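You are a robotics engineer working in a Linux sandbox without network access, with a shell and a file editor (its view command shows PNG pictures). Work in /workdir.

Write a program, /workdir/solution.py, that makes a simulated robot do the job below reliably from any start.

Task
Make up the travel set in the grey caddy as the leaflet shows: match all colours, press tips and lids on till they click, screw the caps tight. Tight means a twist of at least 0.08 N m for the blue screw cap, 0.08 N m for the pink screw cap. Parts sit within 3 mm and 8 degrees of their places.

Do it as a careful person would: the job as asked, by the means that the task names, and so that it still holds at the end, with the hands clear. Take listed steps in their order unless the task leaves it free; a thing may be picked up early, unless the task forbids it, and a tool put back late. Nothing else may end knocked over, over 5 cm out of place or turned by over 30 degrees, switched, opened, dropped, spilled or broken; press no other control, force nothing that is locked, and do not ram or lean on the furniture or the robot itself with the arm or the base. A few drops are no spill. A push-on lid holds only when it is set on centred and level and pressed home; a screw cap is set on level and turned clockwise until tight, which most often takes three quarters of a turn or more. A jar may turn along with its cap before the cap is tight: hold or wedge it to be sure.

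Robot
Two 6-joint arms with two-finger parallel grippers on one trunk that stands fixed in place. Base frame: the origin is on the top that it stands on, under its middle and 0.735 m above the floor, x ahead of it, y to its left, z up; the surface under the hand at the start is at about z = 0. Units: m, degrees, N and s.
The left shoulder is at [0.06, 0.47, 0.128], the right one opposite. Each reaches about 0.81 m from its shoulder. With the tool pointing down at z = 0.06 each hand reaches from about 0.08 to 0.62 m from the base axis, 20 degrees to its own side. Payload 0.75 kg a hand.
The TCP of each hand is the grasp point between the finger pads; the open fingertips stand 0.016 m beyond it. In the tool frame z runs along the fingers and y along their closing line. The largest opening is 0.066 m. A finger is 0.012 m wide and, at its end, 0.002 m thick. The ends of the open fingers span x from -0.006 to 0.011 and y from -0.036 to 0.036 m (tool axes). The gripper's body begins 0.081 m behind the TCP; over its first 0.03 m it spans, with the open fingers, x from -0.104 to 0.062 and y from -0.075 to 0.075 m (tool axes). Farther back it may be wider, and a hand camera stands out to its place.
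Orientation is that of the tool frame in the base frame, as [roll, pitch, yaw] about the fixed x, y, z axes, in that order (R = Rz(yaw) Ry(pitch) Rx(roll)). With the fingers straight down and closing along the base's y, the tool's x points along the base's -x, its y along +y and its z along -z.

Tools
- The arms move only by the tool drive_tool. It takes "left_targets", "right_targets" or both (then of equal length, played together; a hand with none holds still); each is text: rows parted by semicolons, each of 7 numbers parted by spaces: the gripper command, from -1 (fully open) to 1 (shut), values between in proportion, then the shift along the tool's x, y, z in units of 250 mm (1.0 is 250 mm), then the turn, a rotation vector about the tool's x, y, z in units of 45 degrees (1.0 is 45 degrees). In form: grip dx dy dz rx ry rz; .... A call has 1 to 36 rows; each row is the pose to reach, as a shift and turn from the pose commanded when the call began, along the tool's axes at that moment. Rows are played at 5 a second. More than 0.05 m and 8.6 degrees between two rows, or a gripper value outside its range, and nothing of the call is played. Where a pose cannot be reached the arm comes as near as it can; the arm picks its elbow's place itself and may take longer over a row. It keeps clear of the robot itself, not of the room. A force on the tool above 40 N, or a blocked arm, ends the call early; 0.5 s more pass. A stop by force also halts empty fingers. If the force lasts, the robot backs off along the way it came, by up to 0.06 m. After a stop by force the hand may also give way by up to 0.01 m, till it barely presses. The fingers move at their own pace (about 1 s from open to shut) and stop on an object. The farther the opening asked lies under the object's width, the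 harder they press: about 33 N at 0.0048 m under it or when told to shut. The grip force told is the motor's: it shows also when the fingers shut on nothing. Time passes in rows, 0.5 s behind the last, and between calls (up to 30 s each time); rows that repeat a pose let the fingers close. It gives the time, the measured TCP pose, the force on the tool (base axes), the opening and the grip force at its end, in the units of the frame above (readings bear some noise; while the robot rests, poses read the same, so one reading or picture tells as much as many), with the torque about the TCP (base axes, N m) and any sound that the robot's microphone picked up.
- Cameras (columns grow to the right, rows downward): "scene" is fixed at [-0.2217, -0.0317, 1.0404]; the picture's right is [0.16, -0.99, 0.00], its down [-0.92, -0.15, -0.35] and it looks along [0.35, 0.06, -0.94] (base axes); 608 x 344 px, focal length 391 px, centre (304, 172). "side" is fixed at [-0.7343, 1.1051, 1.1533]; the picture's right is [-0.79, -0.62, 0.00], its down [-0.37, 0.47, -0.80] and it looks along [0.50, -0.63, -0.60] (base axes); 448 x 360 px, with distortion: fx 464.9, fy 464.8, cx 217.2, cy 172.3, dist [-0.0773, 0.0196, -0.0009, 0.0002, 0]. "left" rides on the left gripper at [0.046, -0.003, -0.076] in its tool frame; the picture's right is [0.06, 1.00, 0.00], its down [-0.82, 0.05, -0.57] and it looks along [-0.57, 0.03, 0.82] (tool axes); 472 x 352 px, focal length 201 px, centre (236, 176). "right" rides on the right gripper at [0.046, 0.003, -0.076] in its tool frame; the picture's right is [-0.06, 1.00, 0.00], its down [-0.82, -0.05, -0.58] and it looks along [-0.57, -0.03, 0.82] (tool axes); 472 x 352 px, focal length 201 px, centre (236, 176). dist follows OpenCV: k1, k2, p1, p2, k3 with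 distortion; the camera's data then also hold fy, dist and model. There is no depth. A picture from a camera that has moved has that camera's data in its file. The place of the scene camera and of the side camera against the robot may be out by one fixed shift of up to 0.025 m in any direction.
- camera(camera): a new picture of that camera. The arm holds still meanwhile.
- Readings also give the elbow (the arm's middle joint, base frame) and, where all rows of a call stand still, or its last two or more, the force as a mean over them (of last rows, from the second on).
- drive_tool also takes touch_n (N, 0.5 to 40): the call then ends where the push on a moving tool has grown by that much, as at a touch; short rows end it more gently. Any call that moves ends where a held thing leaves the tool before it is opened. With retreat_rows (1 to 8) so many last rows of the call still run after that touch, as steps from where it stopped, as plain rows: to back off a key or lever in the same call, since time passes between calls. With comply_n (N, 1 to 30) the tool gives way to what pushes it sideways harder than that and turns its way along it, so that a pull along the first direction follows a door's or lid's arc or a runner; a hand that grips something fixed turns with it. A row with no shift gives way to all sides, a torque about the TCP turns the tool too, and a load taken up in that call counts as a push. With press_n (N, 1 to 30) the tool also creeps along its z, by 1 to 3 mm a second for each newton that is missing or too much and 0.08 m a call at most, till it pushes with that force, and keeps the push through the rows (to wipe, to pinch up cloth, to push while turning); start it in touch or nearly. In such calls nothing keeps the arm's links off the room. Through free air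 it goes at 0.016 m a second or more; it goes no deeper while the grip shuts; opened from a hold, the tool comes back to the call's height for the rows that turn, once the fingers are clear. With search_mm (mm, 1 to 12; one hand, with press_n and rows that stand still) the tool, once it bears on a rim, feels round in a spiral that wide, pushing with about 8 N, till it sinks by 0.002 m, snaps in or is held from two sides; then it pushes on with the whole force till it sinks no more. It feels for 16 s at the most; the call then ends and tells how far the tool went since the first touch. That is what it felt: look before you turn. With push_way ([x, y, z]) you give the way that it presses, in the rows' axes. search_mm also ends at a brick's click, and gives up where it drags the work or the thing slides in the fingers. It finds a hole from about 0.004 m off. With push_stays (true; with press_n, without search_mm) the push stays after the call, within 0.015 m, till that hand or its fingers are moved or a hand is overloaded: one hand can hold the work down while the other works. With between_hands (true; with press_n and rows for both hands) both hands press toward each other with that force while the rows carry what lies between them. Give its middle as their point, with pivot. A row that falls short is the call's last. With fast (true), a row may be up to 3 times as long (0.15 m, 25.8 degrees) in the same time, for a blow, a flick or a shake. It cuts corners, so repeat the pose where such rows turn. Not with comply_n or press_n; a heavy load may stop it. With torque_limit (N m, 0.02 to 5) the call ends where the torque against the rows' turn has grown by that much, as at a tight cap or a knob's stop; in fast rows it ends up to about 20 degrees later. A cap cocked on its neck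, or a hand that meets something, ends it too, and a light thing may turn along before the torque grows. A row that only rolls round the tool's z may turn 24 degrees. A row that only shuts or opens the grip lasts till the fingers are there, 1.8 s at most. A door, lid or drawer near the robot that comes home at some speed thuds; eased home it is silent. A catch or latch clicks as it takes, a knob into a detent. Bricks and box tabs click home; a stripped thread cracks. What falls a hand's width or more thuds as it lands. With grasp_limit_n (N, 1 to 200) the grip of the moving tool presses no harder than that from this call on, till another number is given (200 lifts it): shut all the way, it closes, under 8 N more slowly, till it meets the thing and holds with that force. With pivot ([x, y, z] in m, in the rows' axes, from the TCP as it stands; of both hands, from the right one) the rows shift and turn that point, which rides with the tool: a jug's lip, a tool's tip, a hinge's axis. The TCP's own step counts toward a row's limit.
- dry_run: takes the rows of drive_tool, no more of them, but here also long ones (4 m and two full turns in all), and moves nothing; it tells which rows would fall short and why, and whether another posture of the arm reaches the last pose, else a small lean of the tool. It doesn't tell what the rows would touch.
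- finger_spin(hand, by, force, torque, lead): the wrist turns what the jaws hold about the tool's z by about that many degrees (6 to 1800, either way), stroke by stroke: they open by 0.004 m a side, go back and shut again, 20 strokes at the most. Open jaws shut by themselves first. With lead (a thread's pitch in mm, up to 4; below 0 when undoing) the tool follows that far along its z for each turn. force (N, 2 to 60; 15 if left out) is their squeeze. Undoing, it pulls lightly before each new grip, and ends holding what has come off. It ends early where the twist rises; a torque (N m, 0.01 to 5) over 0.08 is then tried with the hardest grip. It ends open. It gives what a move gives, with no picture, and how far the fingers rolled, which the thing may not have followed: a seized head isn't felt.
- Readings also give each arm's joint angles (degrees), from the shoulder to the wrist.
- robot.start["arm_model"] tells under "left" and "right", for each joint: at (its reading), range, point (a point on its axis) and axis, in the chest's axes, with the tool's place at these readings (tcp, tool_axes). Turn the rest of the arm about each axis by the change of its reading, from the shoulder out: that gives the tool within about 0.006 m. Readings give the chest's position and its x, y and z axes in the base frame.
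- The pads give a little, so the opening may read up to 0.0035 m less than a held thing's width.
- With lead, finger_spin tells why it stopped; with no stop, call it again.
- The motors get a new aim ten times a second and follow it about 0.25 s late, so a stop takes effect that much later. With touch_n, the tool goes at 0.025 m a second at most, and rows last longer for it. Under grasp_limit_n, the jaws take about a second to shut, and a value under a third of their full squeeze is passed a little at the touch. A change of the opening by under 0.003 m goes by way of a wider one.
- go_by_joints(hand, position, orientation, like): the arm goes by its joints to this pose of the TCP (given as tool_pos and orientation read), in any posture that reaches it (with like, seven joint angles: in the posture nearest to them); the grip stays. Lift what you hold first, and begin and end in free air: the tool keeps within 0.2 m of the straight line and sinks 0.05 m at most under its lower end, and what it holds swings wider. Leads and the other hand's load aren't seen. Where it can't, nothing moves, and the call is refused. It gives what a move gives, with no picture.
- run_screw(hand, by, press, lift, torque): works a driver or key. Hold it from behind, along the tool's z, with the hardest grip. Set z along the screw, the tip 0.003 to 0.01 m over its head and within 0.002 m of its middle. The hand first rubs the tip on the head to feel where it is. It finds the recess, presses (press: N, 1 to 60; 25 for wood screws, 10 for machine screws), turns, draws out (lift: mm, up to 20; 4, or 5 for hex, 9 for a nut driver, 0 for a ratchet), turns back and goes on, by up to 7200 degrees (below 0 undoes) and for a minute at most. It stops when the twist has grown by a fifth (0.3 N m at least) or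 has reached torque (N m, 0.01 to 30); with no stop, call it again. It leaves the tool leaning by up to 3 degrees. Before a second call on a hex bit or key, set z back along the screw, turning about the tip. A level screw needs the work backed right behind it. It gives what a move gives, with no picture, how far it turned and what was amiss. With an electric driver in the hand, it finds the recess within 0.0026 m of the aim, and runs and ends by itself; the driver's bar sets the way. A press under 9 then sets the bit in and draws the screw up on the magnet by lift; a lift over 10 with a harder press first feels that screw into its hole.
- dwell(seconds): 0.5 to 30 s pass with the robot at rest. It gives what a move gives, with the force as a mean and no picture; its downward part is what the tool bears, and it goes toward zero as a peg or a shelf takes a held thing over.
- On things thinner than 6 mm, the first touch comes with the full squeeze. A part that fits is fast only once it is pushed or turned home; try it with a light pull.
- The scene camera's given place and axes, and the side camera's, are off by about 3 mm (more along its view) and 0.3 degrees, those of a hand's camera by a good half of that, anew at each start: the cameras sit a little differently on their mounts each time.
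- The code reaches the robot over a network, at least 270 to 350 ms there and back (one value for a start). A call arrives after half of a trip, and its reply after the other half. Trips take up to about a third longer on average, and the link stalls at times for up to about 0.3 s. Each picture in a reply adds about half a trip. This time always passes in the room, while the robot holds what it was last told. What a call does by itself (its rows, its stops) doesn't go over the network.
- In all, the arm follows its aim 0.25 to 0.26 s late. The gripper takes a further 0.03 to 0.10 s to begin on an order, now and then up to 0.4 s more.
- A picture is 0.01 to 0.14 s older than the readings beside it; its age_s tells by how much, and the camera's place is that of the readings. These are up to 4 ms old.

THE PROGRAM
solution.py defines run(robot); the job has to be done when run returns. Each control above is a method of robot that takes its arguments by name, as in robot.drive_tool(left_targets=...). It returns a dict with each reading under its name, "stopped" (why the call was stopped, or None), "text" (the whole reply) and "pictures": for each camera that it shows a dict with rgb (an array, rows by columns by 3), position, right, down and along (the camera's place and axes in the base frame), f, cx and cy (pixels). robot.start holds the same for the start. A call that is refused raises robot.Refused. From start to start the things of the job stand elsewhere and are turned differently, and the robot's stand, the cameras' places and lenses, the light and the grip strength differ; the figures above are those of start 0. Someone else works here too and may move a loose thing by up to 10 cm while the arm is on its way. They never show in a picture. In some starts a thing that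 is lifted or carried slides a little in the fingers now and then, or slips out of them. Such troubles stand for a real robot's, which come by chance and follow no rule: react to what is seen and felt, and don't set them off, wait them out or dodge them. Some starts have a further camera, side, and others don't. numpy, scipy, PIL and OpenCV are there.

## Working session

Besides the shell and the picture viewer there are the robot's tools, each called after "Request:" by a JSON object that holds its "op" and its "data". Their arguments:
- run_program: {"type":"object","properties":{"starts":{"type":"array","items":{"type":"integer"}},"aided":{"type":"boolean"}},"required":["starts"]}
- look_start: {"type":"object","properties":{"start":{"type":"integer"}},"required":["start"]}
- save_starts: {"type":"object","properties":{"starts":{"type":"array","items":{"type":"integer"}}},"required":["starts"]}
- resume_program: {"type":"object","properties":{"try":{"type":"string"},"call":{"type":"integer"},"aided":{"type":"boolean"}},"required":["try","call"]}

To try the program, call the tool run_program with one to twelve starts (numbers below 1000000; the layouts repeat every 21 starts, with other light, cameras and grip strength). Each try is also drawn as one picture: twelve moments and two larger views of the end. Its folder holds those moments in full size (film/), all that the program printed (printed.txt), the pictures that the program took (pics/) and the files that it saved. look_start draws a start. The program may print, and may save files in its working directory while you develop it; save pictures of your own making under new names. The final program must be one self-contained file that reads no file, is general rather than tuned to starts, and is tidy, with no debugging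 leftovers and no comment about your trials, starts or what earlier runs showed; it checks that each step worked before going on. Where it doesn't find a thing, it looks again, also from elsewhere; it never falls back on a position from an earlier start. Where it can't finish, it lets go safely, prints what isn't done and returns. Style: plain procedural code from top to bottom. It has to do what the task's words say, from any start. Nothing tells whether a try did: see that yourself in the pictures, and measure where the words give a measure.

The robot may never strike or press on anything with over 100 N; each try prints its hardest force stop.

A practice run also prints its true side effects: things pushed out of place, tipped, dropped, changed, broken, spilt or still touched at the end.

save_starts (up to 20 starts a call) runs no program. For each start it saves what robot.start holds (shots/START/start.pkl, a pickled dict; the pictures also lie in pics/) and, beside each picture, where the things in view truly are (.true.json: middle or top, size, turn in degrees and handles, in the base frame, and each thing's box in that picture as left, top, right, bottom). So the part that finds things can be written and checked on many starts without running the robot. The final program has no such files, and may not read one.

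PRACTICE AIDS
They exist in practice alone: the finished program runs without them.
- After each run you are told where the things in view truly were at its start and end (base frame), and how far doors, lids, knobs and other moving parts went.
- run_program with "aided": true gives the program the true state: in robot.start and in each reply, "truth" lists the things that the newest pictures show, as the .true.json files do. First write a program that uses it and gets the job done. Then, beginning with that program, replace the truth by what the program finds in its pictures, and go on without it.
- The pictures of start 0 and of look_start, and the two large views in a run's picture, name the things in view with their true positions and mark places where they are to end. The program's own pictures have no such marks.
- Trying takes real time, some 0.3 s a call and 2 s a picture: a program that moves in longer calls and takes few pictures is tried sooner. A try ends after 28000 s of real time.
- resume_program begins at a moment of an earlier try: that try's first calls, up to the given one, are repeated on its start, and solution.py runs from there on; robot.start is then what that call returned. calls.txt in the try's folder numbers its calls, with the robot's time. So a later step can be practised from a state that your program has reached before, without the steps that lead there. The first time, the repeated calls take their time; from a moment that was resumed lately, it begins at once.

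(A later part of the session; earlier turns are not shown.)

```bash
cd /workdir && ls src dev && wc -l src/* && cat build.sh && cat src/0_*.py src/1_geom.py src/2_shapes.py
```

```text
dev:
aid.py
cadfit.py
collect1.py
dims.py
errfit.py
exp2.py
kin.py
last.py
off.py
rec.py
topdown.py
x1.py
x2.py
x_body.py
x_close.py

src:
1_geom.py
2_shapes.py
3_move.py
4_see.py
5_find.py
6_plan.py
7_handle.py
9_run.py
  161 src/1_geom.py
  193 src/2_shapes.py
  279 src/3_move.py
  185 src/4_see.py
  343 src/5_find.py
  155 src/6_plan.py
  196 src/7_handle.py
   40 src/9_run.py
 1552 total
#!/bin/bash
# usage: build.sh [extra files]  -> solution.py
cd /workdir; cat src/[0-9]_*.py "$@" > solution.py; python -m py_compile solution.py && wc -l solution.py
"""Makes up the lens travel set in its caddy.

Poses are 4 x 4 matrices in the base frame, in metres; the tables of shapes are in millimetres.
"""
import cv2
import numpy as np
from scipy.optimize import least_squares
from scipy.spatial.transform import Rotation

MM = 0.001
DEG = np.pi / 180
X, Y, Z = 0, 1, 2
UP = np.array([0, 0, 1.0])


# ---------------------------------------------------------------- poses

def pose(rotation=np.eye(3), position=(0, 0, 0)):
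    rotation, position = np.asarray(rotation, float), np.asarray(position, float)
    result = np.zeros(np.broadcast_shapes(rotation.shape[:-2], position.shape[:-1]) + (4, 4))
    result[..., :3, :3] = rotation
    result[..., :3, 3] = position
    result[..., 3, 3] = 1
    return result


def shift(x=0, y=0, z=0):
    return pose(position=np.stack(np.broadcast_arrays(x, y, z), -1))


def turn(axis, angle):
    result = pose(position=np.zeros(np.shape(angle) + (3,)))
    i, j = (axis + 1) % 3, (axis + 2) % 3
    result[..., i, i] = result[..., j, j] = np.cos(angle)
    result[..., j, i] = np.sin(angle)
    result[..., i, j] = -np.sin(angle)
    return result


def inverse(frame):
    back = np.swapaxes(frame[..., :3, :3], -1, -2)
    return pose(back, -(back @ frame[..., :3, 3:])[..., 0])


def rotated(frame, vectors):
    return np.asarray(vectors, float) @ np.swapaxes(frame[..., :3, :3], -1, -2)


def mapped(frame, points):
    origin = frame[..., :3, 3]
    return rotated(frame, points) + (origin if np.ndim(points) == 1 else origin[..., None, :])


def nudged(frame, step):
    """The frame shifted by step[:3] and turned about its origin by step[3:], in the outer axes."""
    step = np.asarray(step, float)
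    spin = Rotation.from_rotvec(step[..., 3:].reshape(-1, 3)).as_matrix().reshape(step.shape[:-1] + (3, 3))
    return pose(spin @ frame[..., :3, :3], frame[..., :3, 3] + step[..., :3])


def offset(frame, base):
    """The step that nudges base into frame."""
    spin = Rotation.from_matrix(frame[:3, :3] @ base[:3, :3].T).as_rotvec()
    return np.r_[frame[:3, 3] - base[:3, 3], spin]


def length(vectors):
    return np.linalg.norm(vectors, axis=-1)


def unit(vectors):
    return vectors / (length(vectors)[..., None] + 1e-12)


def lean(frame):
    return np.arccos(np.clip(frame[..., 2, 2], -1, 1))


def heading(frame):
    return np.arctan2(frame[..., 1, 0] - frame[..., 0, 1], frame[..., 0, 0] + frame[..., 1, 1])


def raised(frame, height):
    return shift(z=height) @ frame


def upright(frame):
    return pose(position=frame[:3, 3]) @ turn(Z, heading(frame))


def pointing_down(x, y, z, yaw, pitch=0, roll=0):
    return shift(x, y, z) @ turn(Z, yaw * DEG) @ turn(Y, pitch * DEG) @ turn(X, roll * DEG) @ turn(Y, np.pi)


# ---------------------------------------------------------------- arms

HANDS = ('left', 'right')
SIDE = {'left': 1.0, 'right': -1.0}
SHOULDER = {hand: np.array([0.06, 0.47 * SIDE[hand], 0.128]) for hand in HANDS}
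ELBOW, FOREARM, HAND_LENGTH = (0.05955, 0.3), 0.3, 0.1998
JOINT_RANGE = np.array([[-170, -95, 14, -120, 10, -171], [170, 66, 172, 120, 123, 171]]) * DEG
TOOL_SKEW = -0.0008


def links(hand, q):
    """Frames of the upper arm, forearm, forearm end, wrist and tool."""
    q, sense = np.asarray(q, float), -SIDE[hand]
    upper = shift(*SHOULDER[hand]) @ turn(Z, sense * q[..., 0]) @ turn(Y, q[..., 1])
    fore = upper @ shift(ELBOW[0], 0, ELBOW[1]) @ turn(Y, q[..., 2])
    end = fore @ shift(z=FOREARM) @ turn(Z, sense * q[..., 3])
    wrist = end @ turn(Y, q[..., 4])
    tool = wrist @ turn(Z, sense * (q[..., 5] - TOOL_SKEW)) @ shift(z=HAND_LENGTH) @ turn(Y, TOOL_SKEW)
    return upper, fore, end, wrist, tool


def forward(hand, q):
    return links(hand, q)[4]


def backward(hand, tool):
    """Joint angles for a tool pose; NaN where it is out of reach."""
    sense = -SIDE[hand]
    wrist = tool @ turn(Y, -TOOL_SKEW) @ shift(z=-HAND_LENGTH)
    at = wrist[..., :3, 3] - SHOULDER[hand]
    bearing, radius = np.arctan2(at[..., 1], at[..., 0]), length(at[..., :2])
    upper, crook = np.hypot(*ELBOW), np.arctan2(*ELBOW)
    cosine = (length(at) ** 2 - upper ** 2 - FOREARM ** 2) / (2 * upper * FOREARM)
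    bend = np.arccos(np.where(abs(cosine) <= 1, cosine, np.nan))
    q1 = np.arctan2(radius, at[..., 2]) - np.arctan2(FOREARM * np.sin(bend), upper + FOREARM * cosine) - crook
    rest = inverse(turn(Z, bearing) @ turn(Y, q1 + bend + crook)) @ wrist
    return np.stack([sense * bearing, q1, bend + crook, sense * np.arctan2(rest[..., 1, 2], rest[..., 0, 2]),
                     lean(rest), sense * np.arctan2(rest[..., 2, 1], -rest[..., 2, 0]) + TOOL_SKEW], -1)


def within_range(q, spare=0.0):
    return np.all((q >= JOINT_RANGE[0] + spare) & (q <= JOINT_RANGE[1] - spare), -1)


def joint_axes(hand, q):
    """Axis of each joint and a point on it."""
    upper, fore, end, wrist, _ = links(hand, q)
    sense = -SIDE[hand]
    axes = [np.broadcast_to([0, 0, sense], upper.shape[:-2] + (3,)), upper[..., :3, 1], fore[..., :3, 1],
            sense * fore[..., :3, 2], wrist[..., :3, 1], sense * wrist[..., :3, 2]]
    return np.stack(axes, -2), np.stack([f[..., :3, 3] for f in (upper, upper, fore, end, end, end)], -2)


def jacobian(hand, q, point):
    axes, origins = joint_axes(hand, q)
    return np.vstack([np.cross(axes, point - origins).T, axes.T])


def weight_torques(hand, q):
    upper, fore, _, wrist, tool = links(hand, q)
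    axes, origins = joint_axes(hand, q)
    torques = np.zeros(np.shape(q))
    for mass, frame, centre, last in ((0.8, upper, (0.04, 0, 0.204), 1), (0.74, fore, (0, 0, 0.18), 2),
                                      (0.12, wrist, (0, 0, 0.045), 4), (0.68, tool, (-0.02, 0, -0.1), 5)):
        moments = np.cross(mapped(frame, centre)[..., None, :] - origins, [0, 0, -9.81 * mass])
        torques += (moments * axes).sum(-1) * (np.arange(6) <= last)
    return torques


# ---------------------------------------------------------------- shapes

# How an edge shows: the mix of red, green and blue that is higher on its inner side (none: any step in brightness).
EDGE_MIX = {'blue': (-1, 0, 1), 'pink': (0.8, -1.2, 0.4), 'green': (-0.7, 1.2, -0.5), 'yellow': (0.5, 0.6, -1.1),
            'wood': (1, 0, -1), 'white': (0.3, 0.3, 0.4), 'dark': (-0.35, -0.35, -0.35), 'any': (0, 0, 0)}


def piece(profile, colour=None, core=(0, 0), at=(0, 0), marks=None, solid=True, hull=True):
    """A body swept round a rounded rectangle, whose straight sides have the half lengths core.

    The profile lists (corner radius, height[, share of the core]), outward along the bottom, up, and inward over
    the top. Its outline shows in colour; marks tells how the rims at some points of the profile show.
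    """
    profile = np.array([(*point, 1)[:3] for point in profile], float)
    marks = marks or {}
    blocks = [(*at, *np.multiply(core, max(a[2], b[2]) if a[2] == b[2] else (a[2] + b[2]) / 2), a[0], b[0], a[1], b[1])
              for a, b in zip(profile, profile[1:]) if solid and b[1] > a[1]]
    if not colour and not marks:
        return {'blocks': np.reshape(blocks, (-1, 8)) * MM}
    spacing = max(3.0, max(core) / 9)
    rings, ring_marks = [], []
    for k, (a, b) in enumerate(zip(profile, profile[1:])):
        span = np.hypot(b[0] - a[0] + (b[2] - a[2]) * max(core), b[1] - a[1])
        cuts = int(np.ceil(span / spacing)) if colour else 1
        rings += [a + (b - a) * i / cuts for i in range(cuts)]
        ring_marks += [marks.get(k, '')] + [''] * (cuts - 1)
    rings = np.array(rings + [profile[-1]])
    arc = 4 if max(core) else 8 if profile[:, 0].max() > 4.5 else 4
    anchors, rays = [], []
    for quarter, signs in enumerate(((1, 1), (-1, 1), (-1, -1), (1, -1))):
        corner, following = np.multiply(core, signs), np.multiply(core, (-signs[1], signs[0]))
        cuts = int(np.ceil(length(following - corner) / spacing))
        anchors += [corner] * arc + [corner + (following - corner) * i / cuts for i in range(cuts)]
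        rays += [(quarter + i / arc) * np.pi / 2 for i in range(arc)] + [(quarter + 1) * np.pi / 2] * cuts
    rays = np.stack([np.cos(rays), np.sin(rays), np.zeros(len(rays))], -1)
    grid = np.c_[anchors, np.zeros(len(rays))] * rings[:, 2, None, None] + rays * rings[:, 0, None, None] * (1 + 0.2 / arc ** 2)
    grid = (grid + np.c_[np.tile(at, (len(rings), 1)), rings[:, 1]][:, None]) * MM
    ahead = np.roll(grid, -1, 1)
    areas = np.cross(ahead[1:] - grid[:-1], grid[1:] - ahead[:-1]) / 2
    normals = unit(areas)
    count, outlined = len(rays), bool(colour and hull)
    rim_mix = np.repeat(np.array([EDGE_MIX[mark or colour or 'any'] for mark in ring_marks[1:]], float)[:, None], count, 1)
    rim_convex = (normals[:-1] * unit(grid[2:] - grid[1:-1])).sum(-1) < -0.02
    rim_rule = np.where(np.array(ring_marks[1:])[:, None] != '', 2, rim_convex * outlined)
    before = np.roll(normals, 1, 1)
    side_rule = ((before * unit((ahead - grid)[1:] + (ahead - grid)[:-1])).sum(-1) < -0.02) * outlined
    rims = [(grid + ahead)[1:-1] / 2, (ahead - grid)[1:-1], normals[:-1], normals[1:],
            np.broadcast_to(rays, rim_mix.shape), rim_mix, rim_rule[..., None]]
    sides = [(grid[1:] + grid[:-1]) / 2, grid[1:] - grid[:-1], normals, before, normals,
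             np.broadcast_to(EDGE_MIX[colour or 'any'], normals.shape), side_rule[..., None]]
    edges = np.vstack([np.concatenate(columns, -1).reshape(-1, 19) for columns in (rims, sides)])
    edges = edges[(edges[:, 18] > 0) & (length(edges[:, 3:6]) > 1e-5)]
    skin = np.concatenate([(grid[1:] + grid[:-1] + ahead[1:] + ahead[:-1]) / 4, areas], -1).reshape(-1, 6)
    return {'blocks': np.reshape(blocks, (-1, 8)) * MM, 'edges': edges, 'colour': colour,
            'skin': skin[length(skin[:, 3:]) > 1e-9]}


def slab(width, depth, bottom, top, radius=0.5, at=(0, 0), **looks):
    return piece([(0, bottom, 0), (radius, bottom), (radius, top), (0, top, 0)],
                 core=(width / 2 - radius, depth / 2 - radius), at=at, **looks)


def post(radius, bottom, top, at=(0, 0), **looks):
    return slab(2 * radius, 2 * radius, bottom, top, radius, at, **looks)


def patch(width, depth, radius, height, at, mark):
    """A painted patch, or the mouth of a pocket, on a level face."""
    return piece([(radius + 0.4, height), (radius, height), (radius - 0.4, height)],
                 core=(width / 2 - radius, depth / 2 - radius), at=at, marks={1: mark}, solid=False)


def shape(*pieces):
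    """Blocks (what is solid), edges (what a fit follows), skin (what shows in its colour) and hull (outermost points) of a thing."""
    blocks = np.vstack([p['blocks'] for p in pieces])
    reach = blocks[:, 2:4] + blocks[:, 4:6].max(1, keepdims=True)
    low = np.r_[(blocks[:, :2] - reach).min(0), blocks[:, 6].min()]
    high = np.r_[(blocks[:, :2] + reach).max(0), blocks[:, 7].max()]
    result = {'blocks': blocks, 'centre': (low + high) / 2, 'half': (high - low) / 2,
              'edges': np.vstack([p.get('edges', np.zeros((0, 19))) for p in pieces])}
    for coloured in (p for p in pieces if p.get('colour') not in (None, 'any')):
        total = np.cumsum(length(coloured['skin'][:, 3:]))
        picks = coloured['skin'][np.searchsorted(total, np.sort(np.arange(1, 241) * 0.6180339 % 1) * total[-1])]
        points = result['edges'][:, :3]
        extremes = (points @ np.random.default_rng(0).normal(0, 1, (3, 200))).argmax(0)
        result.update(colour=coloured['colour'], skin=np.c_[picks[:, :3], unit(picks[:, 3:]) * total[-1] / len(picks)],
                      hull=np.vstack([points[np.unique(extremes)], picks[::5, :3]]))
    return result


CADDY_TOP, BOARD_TOP = 28, 8
POCKETS = {'blue bottle': (-56, 24), 'pink bottle': (-2, 24), 'case': (-29, -26), 'mirror': (52, 26),
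           'applicator': (52, -24)}
DOTS = {'blue': (-56, 45, 4), 'pink': (-2, 45, 4), 'white': (-71, -26, 3.5), 'green': (13, -26, 3.5)}
WELLS = {'green lid': (18, 0), 'white lid': (-18, 0)}
RING = [(11.9, 8), (11.8, 8), (11.8, 17), (10, 17), (10, 8), (9.9, 8)]

SHAPES = {
    'table': shape(slab(3000, 3000, -100, 0)),
    'wall': shape(slab(3000, 200, 0, 1500)),
    'mast foot': shape(post(52, 0, 36), post(43, 36, 75), post(30, 75, 112)),
    'mast': shape(post(26, 0, 490), post(95, 520, 690, (75, 0))),
    'left base': shape(slab(228, 216, 0, 84, 97, (-3, 0)), post(53, 84, 165), slab(220, 190, 0, 84, 70, (-90, 0))),
    'leaflet': shape(slab(424, 304, -160, 0, at=(0, 150), marks={2: 'any'}),
                     slab(112, 69, -0.1, 0, 5, at=(102, 49.5), colour='dark')),
    'caddy': shape(slab(170, 104, 0, CADDY_TOP, 8, marks={2: 'any'}),
                   patch(26.7, 26.7, 2, CADDY_TOP, POCKETS['blue bottle'], 'dark'),
                   patch(26.7, 26.7, 2, CADDY_TOP, POCKETS['pink bottle'], 'dark'),
                   patch(71, 33, 2, CADDY_TOP, POCKETS['case'], 'dark'),
                   patch(48.8, 4.7, 1, CADDY_TOP, POCKETS['mirror'], 'dark'),
                   patch(13, 13, 6.5, CADDY_TOP, POCKETS['applicator'], 'dark'),
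                   *[patch(2 * r, 2 * r, r, CADDY_TOP, (x, y), colour) for colour, (x, y, r) in DOTS.items()]),
    'left board': shape(slab(190, 200, 0, BOARD_TOP, colour='wood'), post(9, 8, 20, (0, 65)),
                        post(9, 8, 14, (0, 0)), post(9, 8, 14, (0, -65))),
    'right board': shape(slab(170, 200, 0, BOARD_TOP, colour='wood'), slab(52, 16, 8, 22, at=(0, 66)),
                         slab(10, 25, 8, 13, at=(8, -64)), slab(10, 25, 8, 13, at=(-36, -64))),
    'case': shape(slab(70, 32, 0, 8, 6, marks={2: 'white'}), piece(RING, 'green', at=WELLS['green lid'], marks={1: 'green', 4: 'pink'}),
                  piece(RING, at=WELLS['white lid'], marks={2: 'white', 3: 'dark'})),
    'green lid': shape(post(14.5, 0, 11.5, colour='green')),
    'white lid': shape(post(14.5, 0, 11.5, colour='any', marks={2: 'white'}), piece([(14.5, 11.5), (0, 11.5)], 'white', hull=False)),
    'mirror': shape(slab(48, 4, 0, 58, colour='dark')),
    'applicator': shape(piece([(0, 0), (5.9, 0), (5.9, 43.2), (2.8, 50), (2.8, 55), (5.5, 59.7), (0, 59.7)], 'yellow')),
}
SHAPES['right base'] = SHAPES['left base']
for _colour in ('blue', 'pink'):
    SHAPES[_colour + ' bottle'] = shape(
        piece([(0, 0, 0), (3.9, 0), (4.9, 1), (4.9, 46.3), (7.8, 54, 0), (7.8, 66, 0), (4.6, 66, 0), (4.6, 62, 0)], _colour,
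              core=(8, 8), marks={6: 'dark'}))
    SHAPES[_colour + ' tip'] = shape(
        piece([(0, 0), (3.6, 0), (4.3, 1), (4.3, 7), (7.1, 7), (7.1, 9.5), (5.2, 9.5), (4.6, 17.5), (1.6, 24), (0, 24)], _colour))
    SHAPES[_colour + ' cap'] = shape(piece([(8.5, 3), (8.5, 0), (11.4, 0), (11.4, 30.7), (0, 30.7)], _colour, marks={1: 'dark'}))

FURNITURE = {
    'table': pose(), 'wall': shift(0, -0.695, 0), 'mast foot': pose(), 'mast': shift(0, 0, 0.105) @ turn(Y, -19 * DEG),
    'left base': shift(*SHOULDER['left'][:2], 0), 'right base': shift(*SHOULDER['right'][:2], 0),
}
LEAFLET_PANEL = shift(0, -0.0965, 0) @ turn(X, 62 * DEG)

# Where things stand now.
place = {}


def depth_outside(name, frame, points):
    """Signed distance of the points from a thing's blocks."""
    blocks = SHAPES[name]['blocks']
    local = mapped(inverse(frame), points)[..., None, :]
    dx, dy = (abs(local[..., k] - blocks[:, k]) - blocks[:, 2 + k] for k in (X, Y))
    up = np.clip((local[..., Z] - blocks[:, 6]) / (blocks[:, 7] - blocks[:, 6]), 0, 1)
    side = np.hypot(np.maximum(dx, 0), np.maximum(dy, 0)) + np.minimum(np.maximum(dx, dy), 0)
    side -= blocks[:, 4] + (blocks[:, 5] - blocks[:, 4]) * up
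    dz = np.maximum(blocks[:, 6] - local[..., Z], local[..., Z] - blocks[:, 7])
    return (np.hypot(np.maximum(side, 0), np.maximum(dz, 0)) + np.minimum(np.maximum(side, dz), 0)).min(-1)


def distance(points, things, limit):
    """Distance of the points from the nearest of the things, up to the limit."""
    flat = points.reshape(-1, 3)
    result = np.full(len(flat), limit)
    low, high = flat.min(0, initial=9), flat.max(0, initial=-9)
    for name, frame in things.items():
        middle = mapped(frame, SHAPES[name]['centre'])
        half = abs(frame[:3, :3]) @ SHAPES[name]['half'] + limit
        if (middle - half > high).any() or (middle + half < low).any():
            continue
        near = np.flatnonzero(abs(flat[:, Z] - middle[Z]) < half[Z])
        near = near[(abs(flat[near, Y] - middle[Y]) < half[Y]) & (abs(flat[near, X] - middle[X]) < half[X])]
        result[near] = np.minimum(result[near], depth_outside(name, frame, flat[near]))
    return result.reshape(points.shape[:-1])


def all_but(*names):
    return {name: frame for name, frame in place.items() if name not in names}


def finger_balls():
    """Balls (x, y beyond the pad, z, radius) that fill one finger."""
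    balls = [(x, 20, -70, 14) for x in (-9, 9)]
    for back in (1, 4, 8, 13, 20, 28, 38, 50, 61):
        inner, outer = 0.09 * back, np.interp(back, (0, 10, 31, 50, 66), (2, 6.5, 15, 19, 21))
        radius = (outer - inner) / 2
        balls += [(x, inner + radius, 16 - back, radius)
                  for x in np.linspace(-2.5 - 0.36 * back + radius, 7.5 + 0.38 * back - radius, 4)]
    return np.array(balls) * MM


FINGER_BALLS = finger_balls()
HAND_BALLS = np.array([(x, y, -92, 16) for x in (-9, 9) for y in (-63, -42, -21, 0, 21, 42, 63)]
                      + [(x, y, z, 23) for x, z in ((-86, -116), (-66, -126)) for y in (-9, 9)]
                      + [(48, 0, -78, 16), (-42, 0, -130, 18), (-6, 0, -120, 36), (0, 0, -160, 40), (0, 0, -200, 42)]) * MM
UPPER_BALLS = np.array([(0, 0, z, 32) for z in (80, 130, 180, 230)] + [(x, y, 298, 42) for x in (10, 60) for y in (-24, 24)]) * MM
FORE_BALLS = np.array([(0, 0, z, 42) for z in (50, 100, 150, 200, 250)]) * MMcat: 'src/0_*.py': No such file or directory
```

```bash
cd /workdir && cat src/3_move.py
```

```text
# ---------------------------------------------------------------- moving

OPEN = 0.066
# The fingers and what they hold cross the table above this height, clear of any part.
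SAFE_HEIGHT = 0.105
STIFFNESS = np.array([43, 250, 230, 10, 55, 10.0])
FRICTION_BAND = np.array([0.3, 0.6, 0.38, 0.12, 0.12, 0.4]) * DEG
FLEX = np.array([0, -0.01, -0.06, -0.17, -0.17, 0]) * DEG

# Per hand: q (joints as read), aim (joints as commanded), width, error and flex (true joints less those read),
# base (the arm's shift on its stand), mount (the camera on the tool), part (what it holds) and hold (that part's pose in the tool frame).
arms = {}
session = {}


class Trouble(Exception):
    """A step cannot go on as planned."""


def true_joints(hand, q):
    return q + arms[hand]['error'] + arms[hand]['flex'] * weight_torques(hand, q)


def tool_pose(hand, q=None):
    return arms[hand]['base'] @ forward(hand, true_joints(hand, arms[hand]['q'] if q is None else q))


def joints_for(hand, tool):
    """The readings at which the tool truly has this pose."""
    q = backward(hand, inverse(arms[hand]['base']) @ tool) - arms[hand]['error']
    return q - arms[hand]['flex'] * weight_torques(hand, q)


def read_pose(reply, hand):
    return pose(Rotation.from_euler('xyz', reply[hand + '_orientation'], degrees=True).as_matrix(), reply[hand + '_tool_pos'])


def note(reply):
    for hand in HANDS:
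        arm = arms[hand]
        q = backward(hand, read_pose(reply, hand))
        coarse = np.delete(reply[hand + '_joint angles'], 2) * DEG
        arm['q'] = q if (abs(q - coarse) < 2 * DEG).all() else coarse
        arm['width'], arm['push'] = reply[hand + '_grip_width'], reply[hand + '_ft_force'][Z]
        arm['sure'] &= not reply['stopped']
        if arm['part']:
            place[arm['part']] = tool_pose(hand) @ arm['hold']
    session['heard'] += [line for line in reply['text'].splitlines() if line.startswith('heard')]
    return reply


def resting_aim(hand, q, way):
    """The command that brings the soft joints to rest at q when they come along the given way."""
    sag = (np.array([0, -0.7, 0.55, 0, 0, 0]) + [0, 0.235, 0, 0, 0, 0] * weight_torques(hand, q)) * DEG
    return q - sag + arms[hand]['bias'] + FRICTION_BAND * np.clip(way / (0.03 * DEG), -1, 1)


def renew_aim(hand):
    """Rows count from the commanded pose; where that is not surely known, it is set anew."""
    arm = arms[hand]
    arm['bias'] = np.zeros(6)
    arm['aim'] = resting_aim(hand, arm['q'], 0)
    tool = forward(hand, arm['aim'])
    try:
        note(session['robot'].go_by_joints(hand=hand, position=tool[:3, 3].tolist(), like=np.insert(arm['q'] / DEG, 2, 0).tolist(),
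                                           orientation=Rotation.from_matrix(tool[:3, :3]).as_euler('xyz', degrees=True).tolist()))
        arm['sure'] = True
    except session['robot'].Refused:
        pass


def as_rows(hand, start, aims, openings):
    steps = inverse(forward(hand, start)) @ forward(hand, aims)
    grips = np.clip(1 - 2 * np.broadcast_to(openings, len(aims)) / OPEN, -1, 1)
    rows = np.c_[grips, steps[:, :3, 3] / 0.25, Rotation.from_matrix(steps[:, :3, :3]).as_rotvec(degrees=True) / 45]
    return ';'.join(' '.join('%.6f' % value for value in row) for row in rows)


def play(hand, aims, opening=None, **options):
    """Drives the hand through these commands, one a row where the steps allow it; gives the last reply."""
    arm = arms[hand]
    if opening is not None:
        arm['opening'] = opening
    if not within_range(np.array(aims), -2 * DEG).all() or abs(np.diff([arm['aim'], *aims], axis=0)).max() > 60 * DEG:
        raise Trouble('the %s arm cannot reach there' % hand)
    stride, swing = (0.13, 24 * DEG) if options.get('fast') else (0.04, 8.2 * DEG)
    rows = []
    for last, aim in zip([arm['aim'], *aims], aims):
        step = offset(forward(hand, aim), forward(hand, last))
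        rows += list(np.linspace(last, aim, 2 + int(max(length(step[:3]) / stride, length(step[3:]) / swing)))[1:])
    for first in range(0, len(rows), 36):
        batch = np.array(rows[first:first + 36])
        try:
            reply = note(session['robot'].drive_tool(**{hand + '_targets': as_rows(hand, arm['aim'], batch, arm['opening'])}, **options))
        except session['robot'].Refused as refusal:
            raise Trouble('the %s arm refused a move: %s' % (hand, refusal))
        arm['aim'] = batch[-1]
        if reply['stopped'] and 'torque_limit' in options:
            arm['aim'] = arm['target'] = arm['q']
            break
        if reply['stopped'] or 'out of reach' in reply['text']:
            arm.update(aim=resting_aim(hand, arm['q'], 0), sure=False)
            raise Trouble('the %s arm was stopped: %s' % (hand, reply['stopped'] or 'out of reach'))
    return reply


def stay(hand, rows=2, opening=None, **options):
    return play(hand, [arms[hand]['aim']] * rows, opening, **options)


def rows_along(hand, corners, stride, swing):
    """Commands along straight joint moves, with the tool's steps under stride and swing, easing into each corner."""
    aims = []
    for a, b in zip(corners, corners[1:]):
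        share = np.linspace(0, 1, 41)
        tools = forward(hand, a + (b - a) * share[:, None])
        turns = Rotation.from_matrix(np.swapaxes(tools[:-1, :3, :3], 1, 2) @ tools[1:, :3, :3]).magnitude()
        effort = np.maximum(length(np.diff(tools[:, :3, 3], axis=0)) / stride, turns / swing)
        effort = np.r_[0, np.cumsum(np.maximum(effort, abs(b - a).max() / 40 / (1.5 * swing)) + 1e-9)]
        count = int(np.ceil(effort[-1] + 0.2))
        marks = np.r_[np.arange(1, count + 1) / count * max(effort[-1] - 0.2, 0.8 * effort[-1]), effort[-1]]
        aims += list(a + (b - a) * np.interp(marks, effort, share)[:, None])
    return aims


def body_balls(hand, q, opening):
    """Centres and radii of balls that fill the arm at these joint angles; the fingers' come first."""
    upper, fore, _, _, tool = links(hand, q)
    finger = FINGER_BALLS + [0, opening / 2, 0, 0]
    groups = ((tool, np.vstack([finger, finger * [1, -1, 1, 1], HAND_BALLS])), (fore, FORE_BALLS), (upper, UPPER_BALLS))
    return (np.concatenate([mapped(frame, balls[:, :3]) for frame, balls in groups], -2),
            np.concatenate([balls[:, 3] for _, balls in groups]))


def other_hand(hand):
    return HANDS[1 - HANDS.index(hand)]


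def clearance(hand, q, opening, things, load=None, limit=0.03):
    """Least gap, up to the limit, that the arm and its load (name, pose in the tool) leave to the things at each row of q."""
    q = np.atleast_2d(q)
    centres, radii = body_balls(hand, true_joints(hand, q), opening)
    centres, small = centres + arms[hand]['base'][:3, 3], radii < 0.02
    others = {name: frame for name, frame in things.items() if name != hand + ' base'}
    gaps = [distance(centres[:, group], others, limit + radii[group].max()) - radii[group] for group in (small, ~small)]
    if load:
        gaps.append(distance(mapped(tool_pose(hand, q) @ load[1], SHAPES[load[0]]['hull']), others, limit))
    return np.minimum(np.hstack(gaps).min(1), limit)


def self_clearance(hand, q, opening, other_q, limit=0.03):
    """The same for the arm's own base and upper arm and for the other arm, which the robot shuns by its own readings."""
    centres, radii = body_balls(hand, np.atleast_2d(q), opening)
    far_centres, far_radii = body_balls(other_hand(hand), other_q, OPEN)
    own, on_hand = hand + ' base', 2 * len(FINGER_BALLS) + len(HAND_BALLS)
    big, far_big, bulk = radii > 0.007, far_radii > 0.007, slice(on_hand - len(HAND_BALLS), on_hand - 2)
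    gaps = [distance(centres[:, :on_hand], {own: place[own]}, limit + 0.045) - radii[:on_hand] + 0.008,
            (length(centres[:, big, None] - far_centres[far_big]) - far_radii[far_big]).min(-1) - radii[big] - 0.02,
            (length(centres[:, bulk, None] - centres[:, None, -len(UPPER_BALLS):]) - UPPER_BALLS[:, 3]).min(-1) - radii[bulk]]
    return np.minimum(np.hstack(gaps).min(1), limit)


def load_of(hand):
    return (arms[hand]['part'], arms[hand]['hold']) if arms[hand]['part'] else None


def plan_path(hand, start, goal, opening):
    """Corners of a free way in joint space, or None."""
    load, things, other_q = load_of(hand), all_but(arms[hand]['part']), arms[other_hand(hand)]['q']
    ends = np.array([start, goal])
    end_points = tool_pose(hand, ends)[:, :3, 3]

    def gaps(q):
        return np.array([clearance(hand, q, opening, things, load), self_clearance(hand, q, opening, other_q),
                         clearance(hand, q, opening, {'table': shift(z=SAFE_HEIGHT - 0.03)}, load)])

    end_gaps = gaps(ends)
    if end_gaps[:2, 1].min() < 0:
        return None

    def free(a, b, margin):
        count = int(np.ceil((abs(b - a) * [0.5, 0.55, 0.45, 0.25, 0.25, 0.12]).sum() / 0.015)) + 1
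        q = np.linspace(a, b, count + 1)
        away = length(tool_pose(hand, q)[:, None, :3, 3] - end_points)
        return (gaps(q) >= np.minimum(margin, (end_gaps[:, None] - 0.003 + 0.12 * away).min(-1))).all()

    def lifted(q, rise, back=0.0):
        tool = tool_pose(hand, q)
        inward = unit(SHOULDER[hand] - tool[:3, 3]) * [1, 1, 0]
        return joints_for(hand, shift(*(inward * back + [0, 0, rise])) @ tool)

    if free(start, goal, 0.025):
        return [start, goal]
    middle = (start + goal) / 2
    routes = [[lifted(middle, rise, back)] for rise, back in ((0.05, 0), (0.1, 0.03))]
    for height, back in ((0.13, 0), (0.17, 0.02), (0.22, 0.05)):
        routes.append([lifted(q, height - point[Z], back) for q, point in zip(ends, end_points) if point[Z] < height])
    rng = np.random.default_rng(0)
    for _ in range(60):
        first, second = rng.uniform(0.03, 0.14, 2)
        via = start + (goal - start) * rng.uniform(0, 1, 6) + rng.normal(0, 10 * DEG, 6) * [1, 1, 1, 0, 1, 1]
        routes.append([lifted(start, first, rng.uniform(0, 0.05))] * rng.integers(2) + [lifted(via, rng.uniform(0, 0.12))]
                      + [lifted(goal, second, rng.uniform(0, 0.05))] * rng.integers(2))
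    for margin, some in ((0.02, routes[:20]), (0.01, routes)):
        for vias in some:
            corners = [start] + vias + [goal]
            if vias and within_range(np.array(vias)).all() and all(free(a, b, margin) for a, b in zip(corners, corners[1:])):
                return corners
    return None


def travel(hand, goal, opening=None):
    """Goes to these joint readings by a free way."""
    arm = arms[hand]
    if not arm['sure']:
        renew_aim(hand)
    width = arm['width'] if opening is None else max(opening, arm['width'])
    corners = plan_path(hand, arm['q'], goal, width) if within_range(goal) else None
    if corners is None:
        raise Trouble('there is no free way for the %s arm' % hand)
    arm['bias'] = np.zeros(6)
    aims = [arm['aim']] + [resting_aim(hand, b, b - a) for a, b in zip(corners, corners[1:])]
    play(hand, rows_along(hand, aims, 0.06 if arm['part'] else 0.075, 19 * DEG) + aims[-1:], opening, fast=True)
    arm['sure'] &= bool((abs(arm['q'] - goal) < 2.5 * DEG).all())


def follow(hand, q, opening=None, free=True):
    """Takes the joints through these readings; in free air it learns from where they come to rest."""
    arm = arms[hand]
    start = arm['q']
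    ways = np.diff(np.vstack([start, q]), axis=0) * len(q)
    aims = list(resting_aim(hand, q, ways))
    arm['target'] = q[-1]
    reply = play(hand, aims + aims[-1:], opening)
    if free:
        moved = (abs(ways[-1]) > 0.03 * DEG) & (abs(q[-1] - arm['q']) < 1.5 * DEG)
        arm['bias'] = arm['bias'] + 0.55 * moved * (q[-1] - arm['q'])
    return reply


def glide(hand, goal, speed=0.06, opening=None, free=True):
    """Moves the tool straight to the goal."""
    start = tool_pose(hand)
    step = offset(goal, start)
    count = int(np.ceil(max(length(step[:3]) / (0.2 * speed), length(step[3:]) / (5 * DEG), 1)))
    q = joints_for(hand, nudged(start, step * np.linspace(0, 1, count + 1)[:, None]))
    return follow(hand, arms[hand]['q'] + q[1:] - q[0], opening, free)


def trim(hand, goal, point, tolerance, tries=4):
    """Brings a point that rides with the tool (in the tool frame) close to its place at the goal."""
    for _ in range(tries):
        tool = tool_pose(hand)
        miss = mapped(goal, point) - mapped(tool, point)
        dbg('    trim', miss / MM, offset(goal, tool)[3:] / DEG)
        if length(miss * [1, 1, 0.5]) < tolerance and length(offset(goal, tool)[3:]) < 1.3 * DEG:
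            break
        glide(hand, goal, 0.04)


def bear(hand, frame, force, rows, **options):
    """Takes the held part toward this pose, and so far beyond that it pushes there with the force; gives the reply."""
    arm = arms[hand]
    q = joints_for(hand, frame @ inverse(arm['hold']))
    q = q + jacobian(hand, arm['q'], frame[:3, 3])[:3].T @ force / STIFFNESS
    aims = resting_aim(hand, np.linspace(arm['target'], q, rows + 1)[[*range(1, rows + 1), rows]], 3 * (q - arm['target']) / rows)
    arm['target'] = q
    return play(hand, aims, **options)


def home(hand):
    return joints_for(hand, pointing_down(0.27, 0.40 * SIDE[hand], 0.2, -20 * SIDE[hand]))


def park(hand):
    if length(tool_pose(hand)[:3, 3] - tool_pose(hand, home(hand))[:3, 3]) > 0.03:
        travel(hand, home(hand))
```

```bash
cd /workdir && cat src/4_see.py
```

```text
# ---------------------------------------------------------------- seeing

# A finger's outline as its hand's camera sees it: x, y beyond the pad, z.
FINGER_OUTLINE = np.array([(-1.2, 0, 15.5), (7.2, 0, 15.5), (7.2, 2, 15.5), (25.5, 19, -36), (32, 90, -49), (-13, 90, -62),
                           (-13, 8, -64), (-24, 7.5, -56), (-25, 6.7, -51)]) * MM
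# Hue (degrees), its tolerance, and the least and greatest saturation of each colour.
TINTS = {'blue': (213, 22, 0.3, 1.2), 'pink': (329, 38, 0.17, 1.2), 'green': (143, 34, 0.2, 1.2),
         'yellow': (53, 11, 0.52, 1.2), 'wood': (36, 16, 0.18, 0.62)}
RAY_STEPS = np.r_[1:10, np.geomspace(10.5, 260, 24)] * MM


def camera_pose(picture):
    u, _, v = np.linalg.svd(np.array([picture['right'], picture['down'], picture['along']], float).T)
    return pose(u @ v, picture['position'])


def camera_of(view):
    return tool_pose(view['hand'], view['q']) @ arms[view['hand']]['mount']


def pixels(view, local):
    return local[..., :2] / np.maximum(local[..., 2:], 1e-3) * view['focal'] + view['middle']


def sample(image, at, outside=0, method=cv2.INTER_LINEAR):
    """The image's values at these pixels."""
    flat = np.clip(at, -99, 9999).reshape(-1, 2).astype(np.float32)
    padded = np.vstack([flat, np.zeros((-len(flat) % 512 + 512, 2), np.float32)]).reshape(-1, 512, 2)
    values = cv2.remap(image, padded, None, method, borderValue=(outside,) * 4)
    return values.reshape(-1, *image.shape[2:])[:len(flat)].reshape(at.shape[:-1] + image.shape[2:])


def prepare(view):
    """Works out all that follows from the picture and the present calibration."""
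    arm = arms[view['hand']]
    view['camera'] = camera_of(view)
    view['tool'] = tool_pose(view['hand'], view['q'])
    view['rgb'] = np.minimum(view['raw'] * arm['balance'], 255).astype(np.float32)
    fingers = np.zeros(view['rgb'].shape[:2], np.uint8)
    for side in (1, -1):
        outline = (FINGER_OUTLINE + [0, view['width'] / 2, 0]) * [1, side, 1]
        cv2.fillPoly(fingers, [np.round(pixels(view, mapped(inverse(arm['mount']), outline))).astype(np.int32)], 1)
    rim = cv2.dilate(fingers, np.ones((19, 19), np.uint8)) * (view['raw'].max(2) < 70)
    view['fingers'] = cv2.dilate(np.maximum(cv2.erode(fingers, np.ones((3, 3), np.uint8)), rim), np.ones((3, 3), np.uint8))
    view['tones'] = {}
    return view


def joints_in_picture(view):
    """The joint readings at the moment of the picture; the arm may have crept since its last reply."""
    arm = arms[view['hand']]
    if 'camera shift' not in arm:
        return view['q']
    return backward(view['hand'], inverse(arm['camera shift']) @ view['given'] @ inverse(arm['given mount']))


def look(hand):
    picture = session['robot'].camera(camera=hand)['pictures'][hand]
    arm = arms[hand]
    view = {'hand': hand, 'q': arm['q'], 'given': camera_pose(picture), 'width': arm['width'], 'raw': picture['rgb'],
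            'focal': picture['f'], 'middle': np.array([picture['cx'], picture['cy']]) - 0.5}
    view['q'] = arm['q'] = joints_in_picture(view)
    if arm['part']:
        place[arm['part']] = tool_pose(hand) @ arm['hold']
    return prepare(view)


def learn_mount(hand, views):
    """A picture gives its camera's place as tool pose, mount and one fixed shift; this finds the last two."""
    views = [view for view in views if view['hand'] == hand]
    tools, cameras = forward(hand, np.array([view['q'] for view in views])), np.array([view['given'] for view in views])
    matrix = np.vstack([np.c_[tool[:3, :3], np.eye(3)] for tool in tools] + [np.c_[np.zeros((3, 3)), 0.1 * np.eye(3)]])
    values = np.linalg.lstsq(matrix, np.r_[(cameras - tools)[:, :3, 3].ravel(), 0, 0, 0], rcond=None)[0]
    mount = pose(Rotation.from_matrix((inverse(tools) @ cameras)[:, :3, :3]).mean().as_matrix(), values[:3])
    arms[hand].update({'mount': mount, 'given mount': mount, 'camera shift': shift(*values[3:])})
    for view in views:
        view['q'] = joints_in_picture(view)


def tone(view, colour):
    """For each pixel: up to 1 where it has this colour, down to -1 where it has not."""
    if colour not in view['tones']:
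        smooth = cv2.GaussianBlur(view['rgb'], (0, 0), 0.6)
        hue, saturation, value = cv2.split(cv2.cvtColor(smooth, cv2.COLOR_RGB2HSV))
        if colour in TINTS:
            middle, spread, least, most = TINTS[colour]
            terms = [(spread - abs((hue - middle + 180) % 360 - 180)) / 5, (saturation - least) / 0.06,
                     (most - saturation) / 0.06, (value - 35) / 15]
        else:
            grey = (view['fingers'] == 0) & (saturation < 0.15) & (value > 80)
            grey = (grey & (value > 0.75 * np.median(np.r_[value[grey], 190]))).astype(np.float32)
            warm = np.log(value + 10) + 1.5 * (smooth[..., 0] - smooth[..., 2]) / (value + 10) * (colour == 'white')
            small = [cv2.GaussianBlur(image[::4, ::4], (0, 0), 8) for image in (grey * warm + 0.0053, grey + 0.001)]
            lighter = warm - cv2.resize(small[0] / small[1], value.shape[::-1])
            terms = {'white': [np.maximum((lighter - 0.1) / 0.15, np.minimum((value - 245) / 10, 0.1)), (0.17 - saturation) / 0.04],
                     'dark': [(-0.45 - lighter) / 0.12, (0.45 - saturation) / 0.1]}[colour]
        view['tones'][colour] = np.clip(np.min(terms, 0), -1, 1).astype(np.float32)
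    return view['tones'][colour]


def behind_fingers(view, points, at):
    between = abs(mapped(inverse(view['tool']), points)[..., Y]) < view['width'] / 2 + 0.002
    covered = sample(view['fingers'], at, 2, cv2.INTER_NEAREST)
    return (covered == 2) | ((covered == 1) & ~between)


def hidden(view, points, things):
    """Whether one of the things stands between each point and the camera."""
    sight = view['camera'][:3, 3] - points
    steps = np.minimum(RAY_STEPS, length(sight)[:, None])
    return (distance(points[:, None] + unit(sight)[:, None] * steps[..., None], things, 0.0) < -0.4 * MM).any(1)


def edges_in_view(name, frame, view, things):
    """The edges of a thing that should show: points on it, pixels, outward normals, colour mixes and weights."""
    edges = SHAPES[name]['edges']
    sight = mapped(inverse(frame), view['camera'][:3, 3]) - edges[:, :3]
    first, second = ((edges[:, k:k + 3] * sight).sum(1) > 0 for k in (6, 9))
    edges = edges[np.where(edges[:, 18] == 2, first | second, first != second)]
    outward = np.where(edges[:, 18:] == 2, edges[:, 12:15], unit(edges[:, 6:9] + edges[:, 9:12]))
    seen = inverse(view['camera']) @ frame
    at, ahead, out = (pixels(view, mapped(seen, edges[:, :3] + step)) for step in (0, edges[:, 3:6], outward * 1e-4))
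    normals = unit((ahead - at)[:, ::-1] * [1, -1])
    normals *= np.where((normals * (out - at)).sum(1) < 0, -1, 1)[:, None]
    points = mapped(frame, edges[:, :3])
    keep = mapped(seen, edges[:, :3])[:, Z] > 0.02
    for step in (-2.5, 2.5):
        keep &= ~behind_fingers(view, points, at + step * normals)
    keep[keep] = ~hidden(view, points[keep], {**things, name: frame})
    return edges[keep, :3], at[keep], normals[keep], edges[keep, 15:18], np.minimum(length(ahead - at)[keep] / 2, 1.5)


def find_edges(view, at, normals, mixes, reach):
    """How far along its normal each edge truly lies, and how distinct it is there."""
    steps = np.arange(-reach - 1.5, reach + 1.6, 0.5)
    line = at[:, None] + steps[:, None] * normals[:, None]
    along = normals[:, None, ::-1] * [0.7, -0.7]
    colours = sum(sample(view['rgb'], line + k * along, 0, cv2.INTER_CUBIC) for k in (-1, 0, 1)) / 3
    drops = (2 * (colours[:, 1:-3] - colours[:, 3:-1]) + colours[:, :-4] - colours[:, 4:]) / 4
    slope = np.where(mixes.any(1)[:, None], (drops * mixes[:, None]).sum(2), abs(drops.mean(2)))
    before, peak, after = slope[:, :-2], slope[:, 1:-1], slope[:, 2:]
    steps = steps[3:-3]
    merit = np.sqrt(np.clip(peak - 3, 0, 40)) * np.exp(-(steps / reach) ** 2) * (peak >= before) * (peak >= after)
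    best = np.arange(len(at)), merit.argmax(1)
    fine = 0.25 * (before[best] - after[best]) / np.minimum(before[best] - 2 * peak[best] + after[best], -1e-6)
    return steps[best[1]] + np.clip(fine, -0.5, 0.5), np.clip(peak[best] / 14, 0, 1) * (merit[best] > 0)


def fit(name, expected, views, spread, pivot=None, start=None, reaches=(5, 3, 2, 1.5), things=None):
    """Fits a thing to the edges in the views.

    It may move from the expected pose by about spread: mm along and degrees about the axes of pivot. Gives the
    pose, the share of its edges that were found, their number, and what they tell about the move.
    """
    pivot = pose(position=expected[:3, 3]) if pivot is None else pivot
    things = all_but(name) if things is None else things
    stiffness = np.diag(1 / (np.array(spread) * [MM, MM, MM, DEG, DEG, DEG]) ** 2)
    home_pose = inverse(pivot) @ expected
    move = pose() if start is None else inverse(pivot) @ start @ inverse(home_pose)
    for reach in reaches:
        found = []
        for view in views:
            points, at, normals, mixes, sizes = edges_in_view(name, pivot @ move @ home_pose, view, things)
            along, strength = find_edges(view, at, normals, mixes, reach)
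            found.append((view, mapped(home_pose, points), at + along[:, None] * normals, normals, sizes, strength))
        for _ in range(3):
            information, pull, matched, total = np.zeros((6, 6)), np.zeros(6), 0.0, 1e-6
            for view, points, at, normals, sizes, strength in found:
                seen = inverse(view['camera']) @ pivot
                levers = rotated(move, points)
                local = mapped(seen, levers + move[:3, 3])
                misses = ((pixels(view, local) - at) * normals).sum(1)
                slopes = np.c_[normals, -(normals * local[:, :2]).sum(1) / local[:, 2]] * view['focal'] / local[:, 2:]
                slopes = slopes @ seen[:3, :3]
                rows = np.c_[slopes, np.cross(levers, slopes)]
                weights = sizes * strength / (1 + (misses / (0.3 * reach)) ** 2) / 0.5 ** 2
                information += rows.T @ (rows * weights[:, None])
                pull += rows.T @ (weights * misses)
                matched += (sizes * (strength > 0.3) * (abs(misses) < 0.8)).sum()
                total += sizes.sum()
            move = nudged(move, -np.linalg.solve(information + stiffness, pull + stiffness @ offset(move, pose())))
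    return {'pose': pivot @ move @ home_pose, 'share': matched / total, 'count': matched, 'information': information,
            'move': offset(move, pose()) / [MM, MM, MM, DEG, DEG, DEG]}
```

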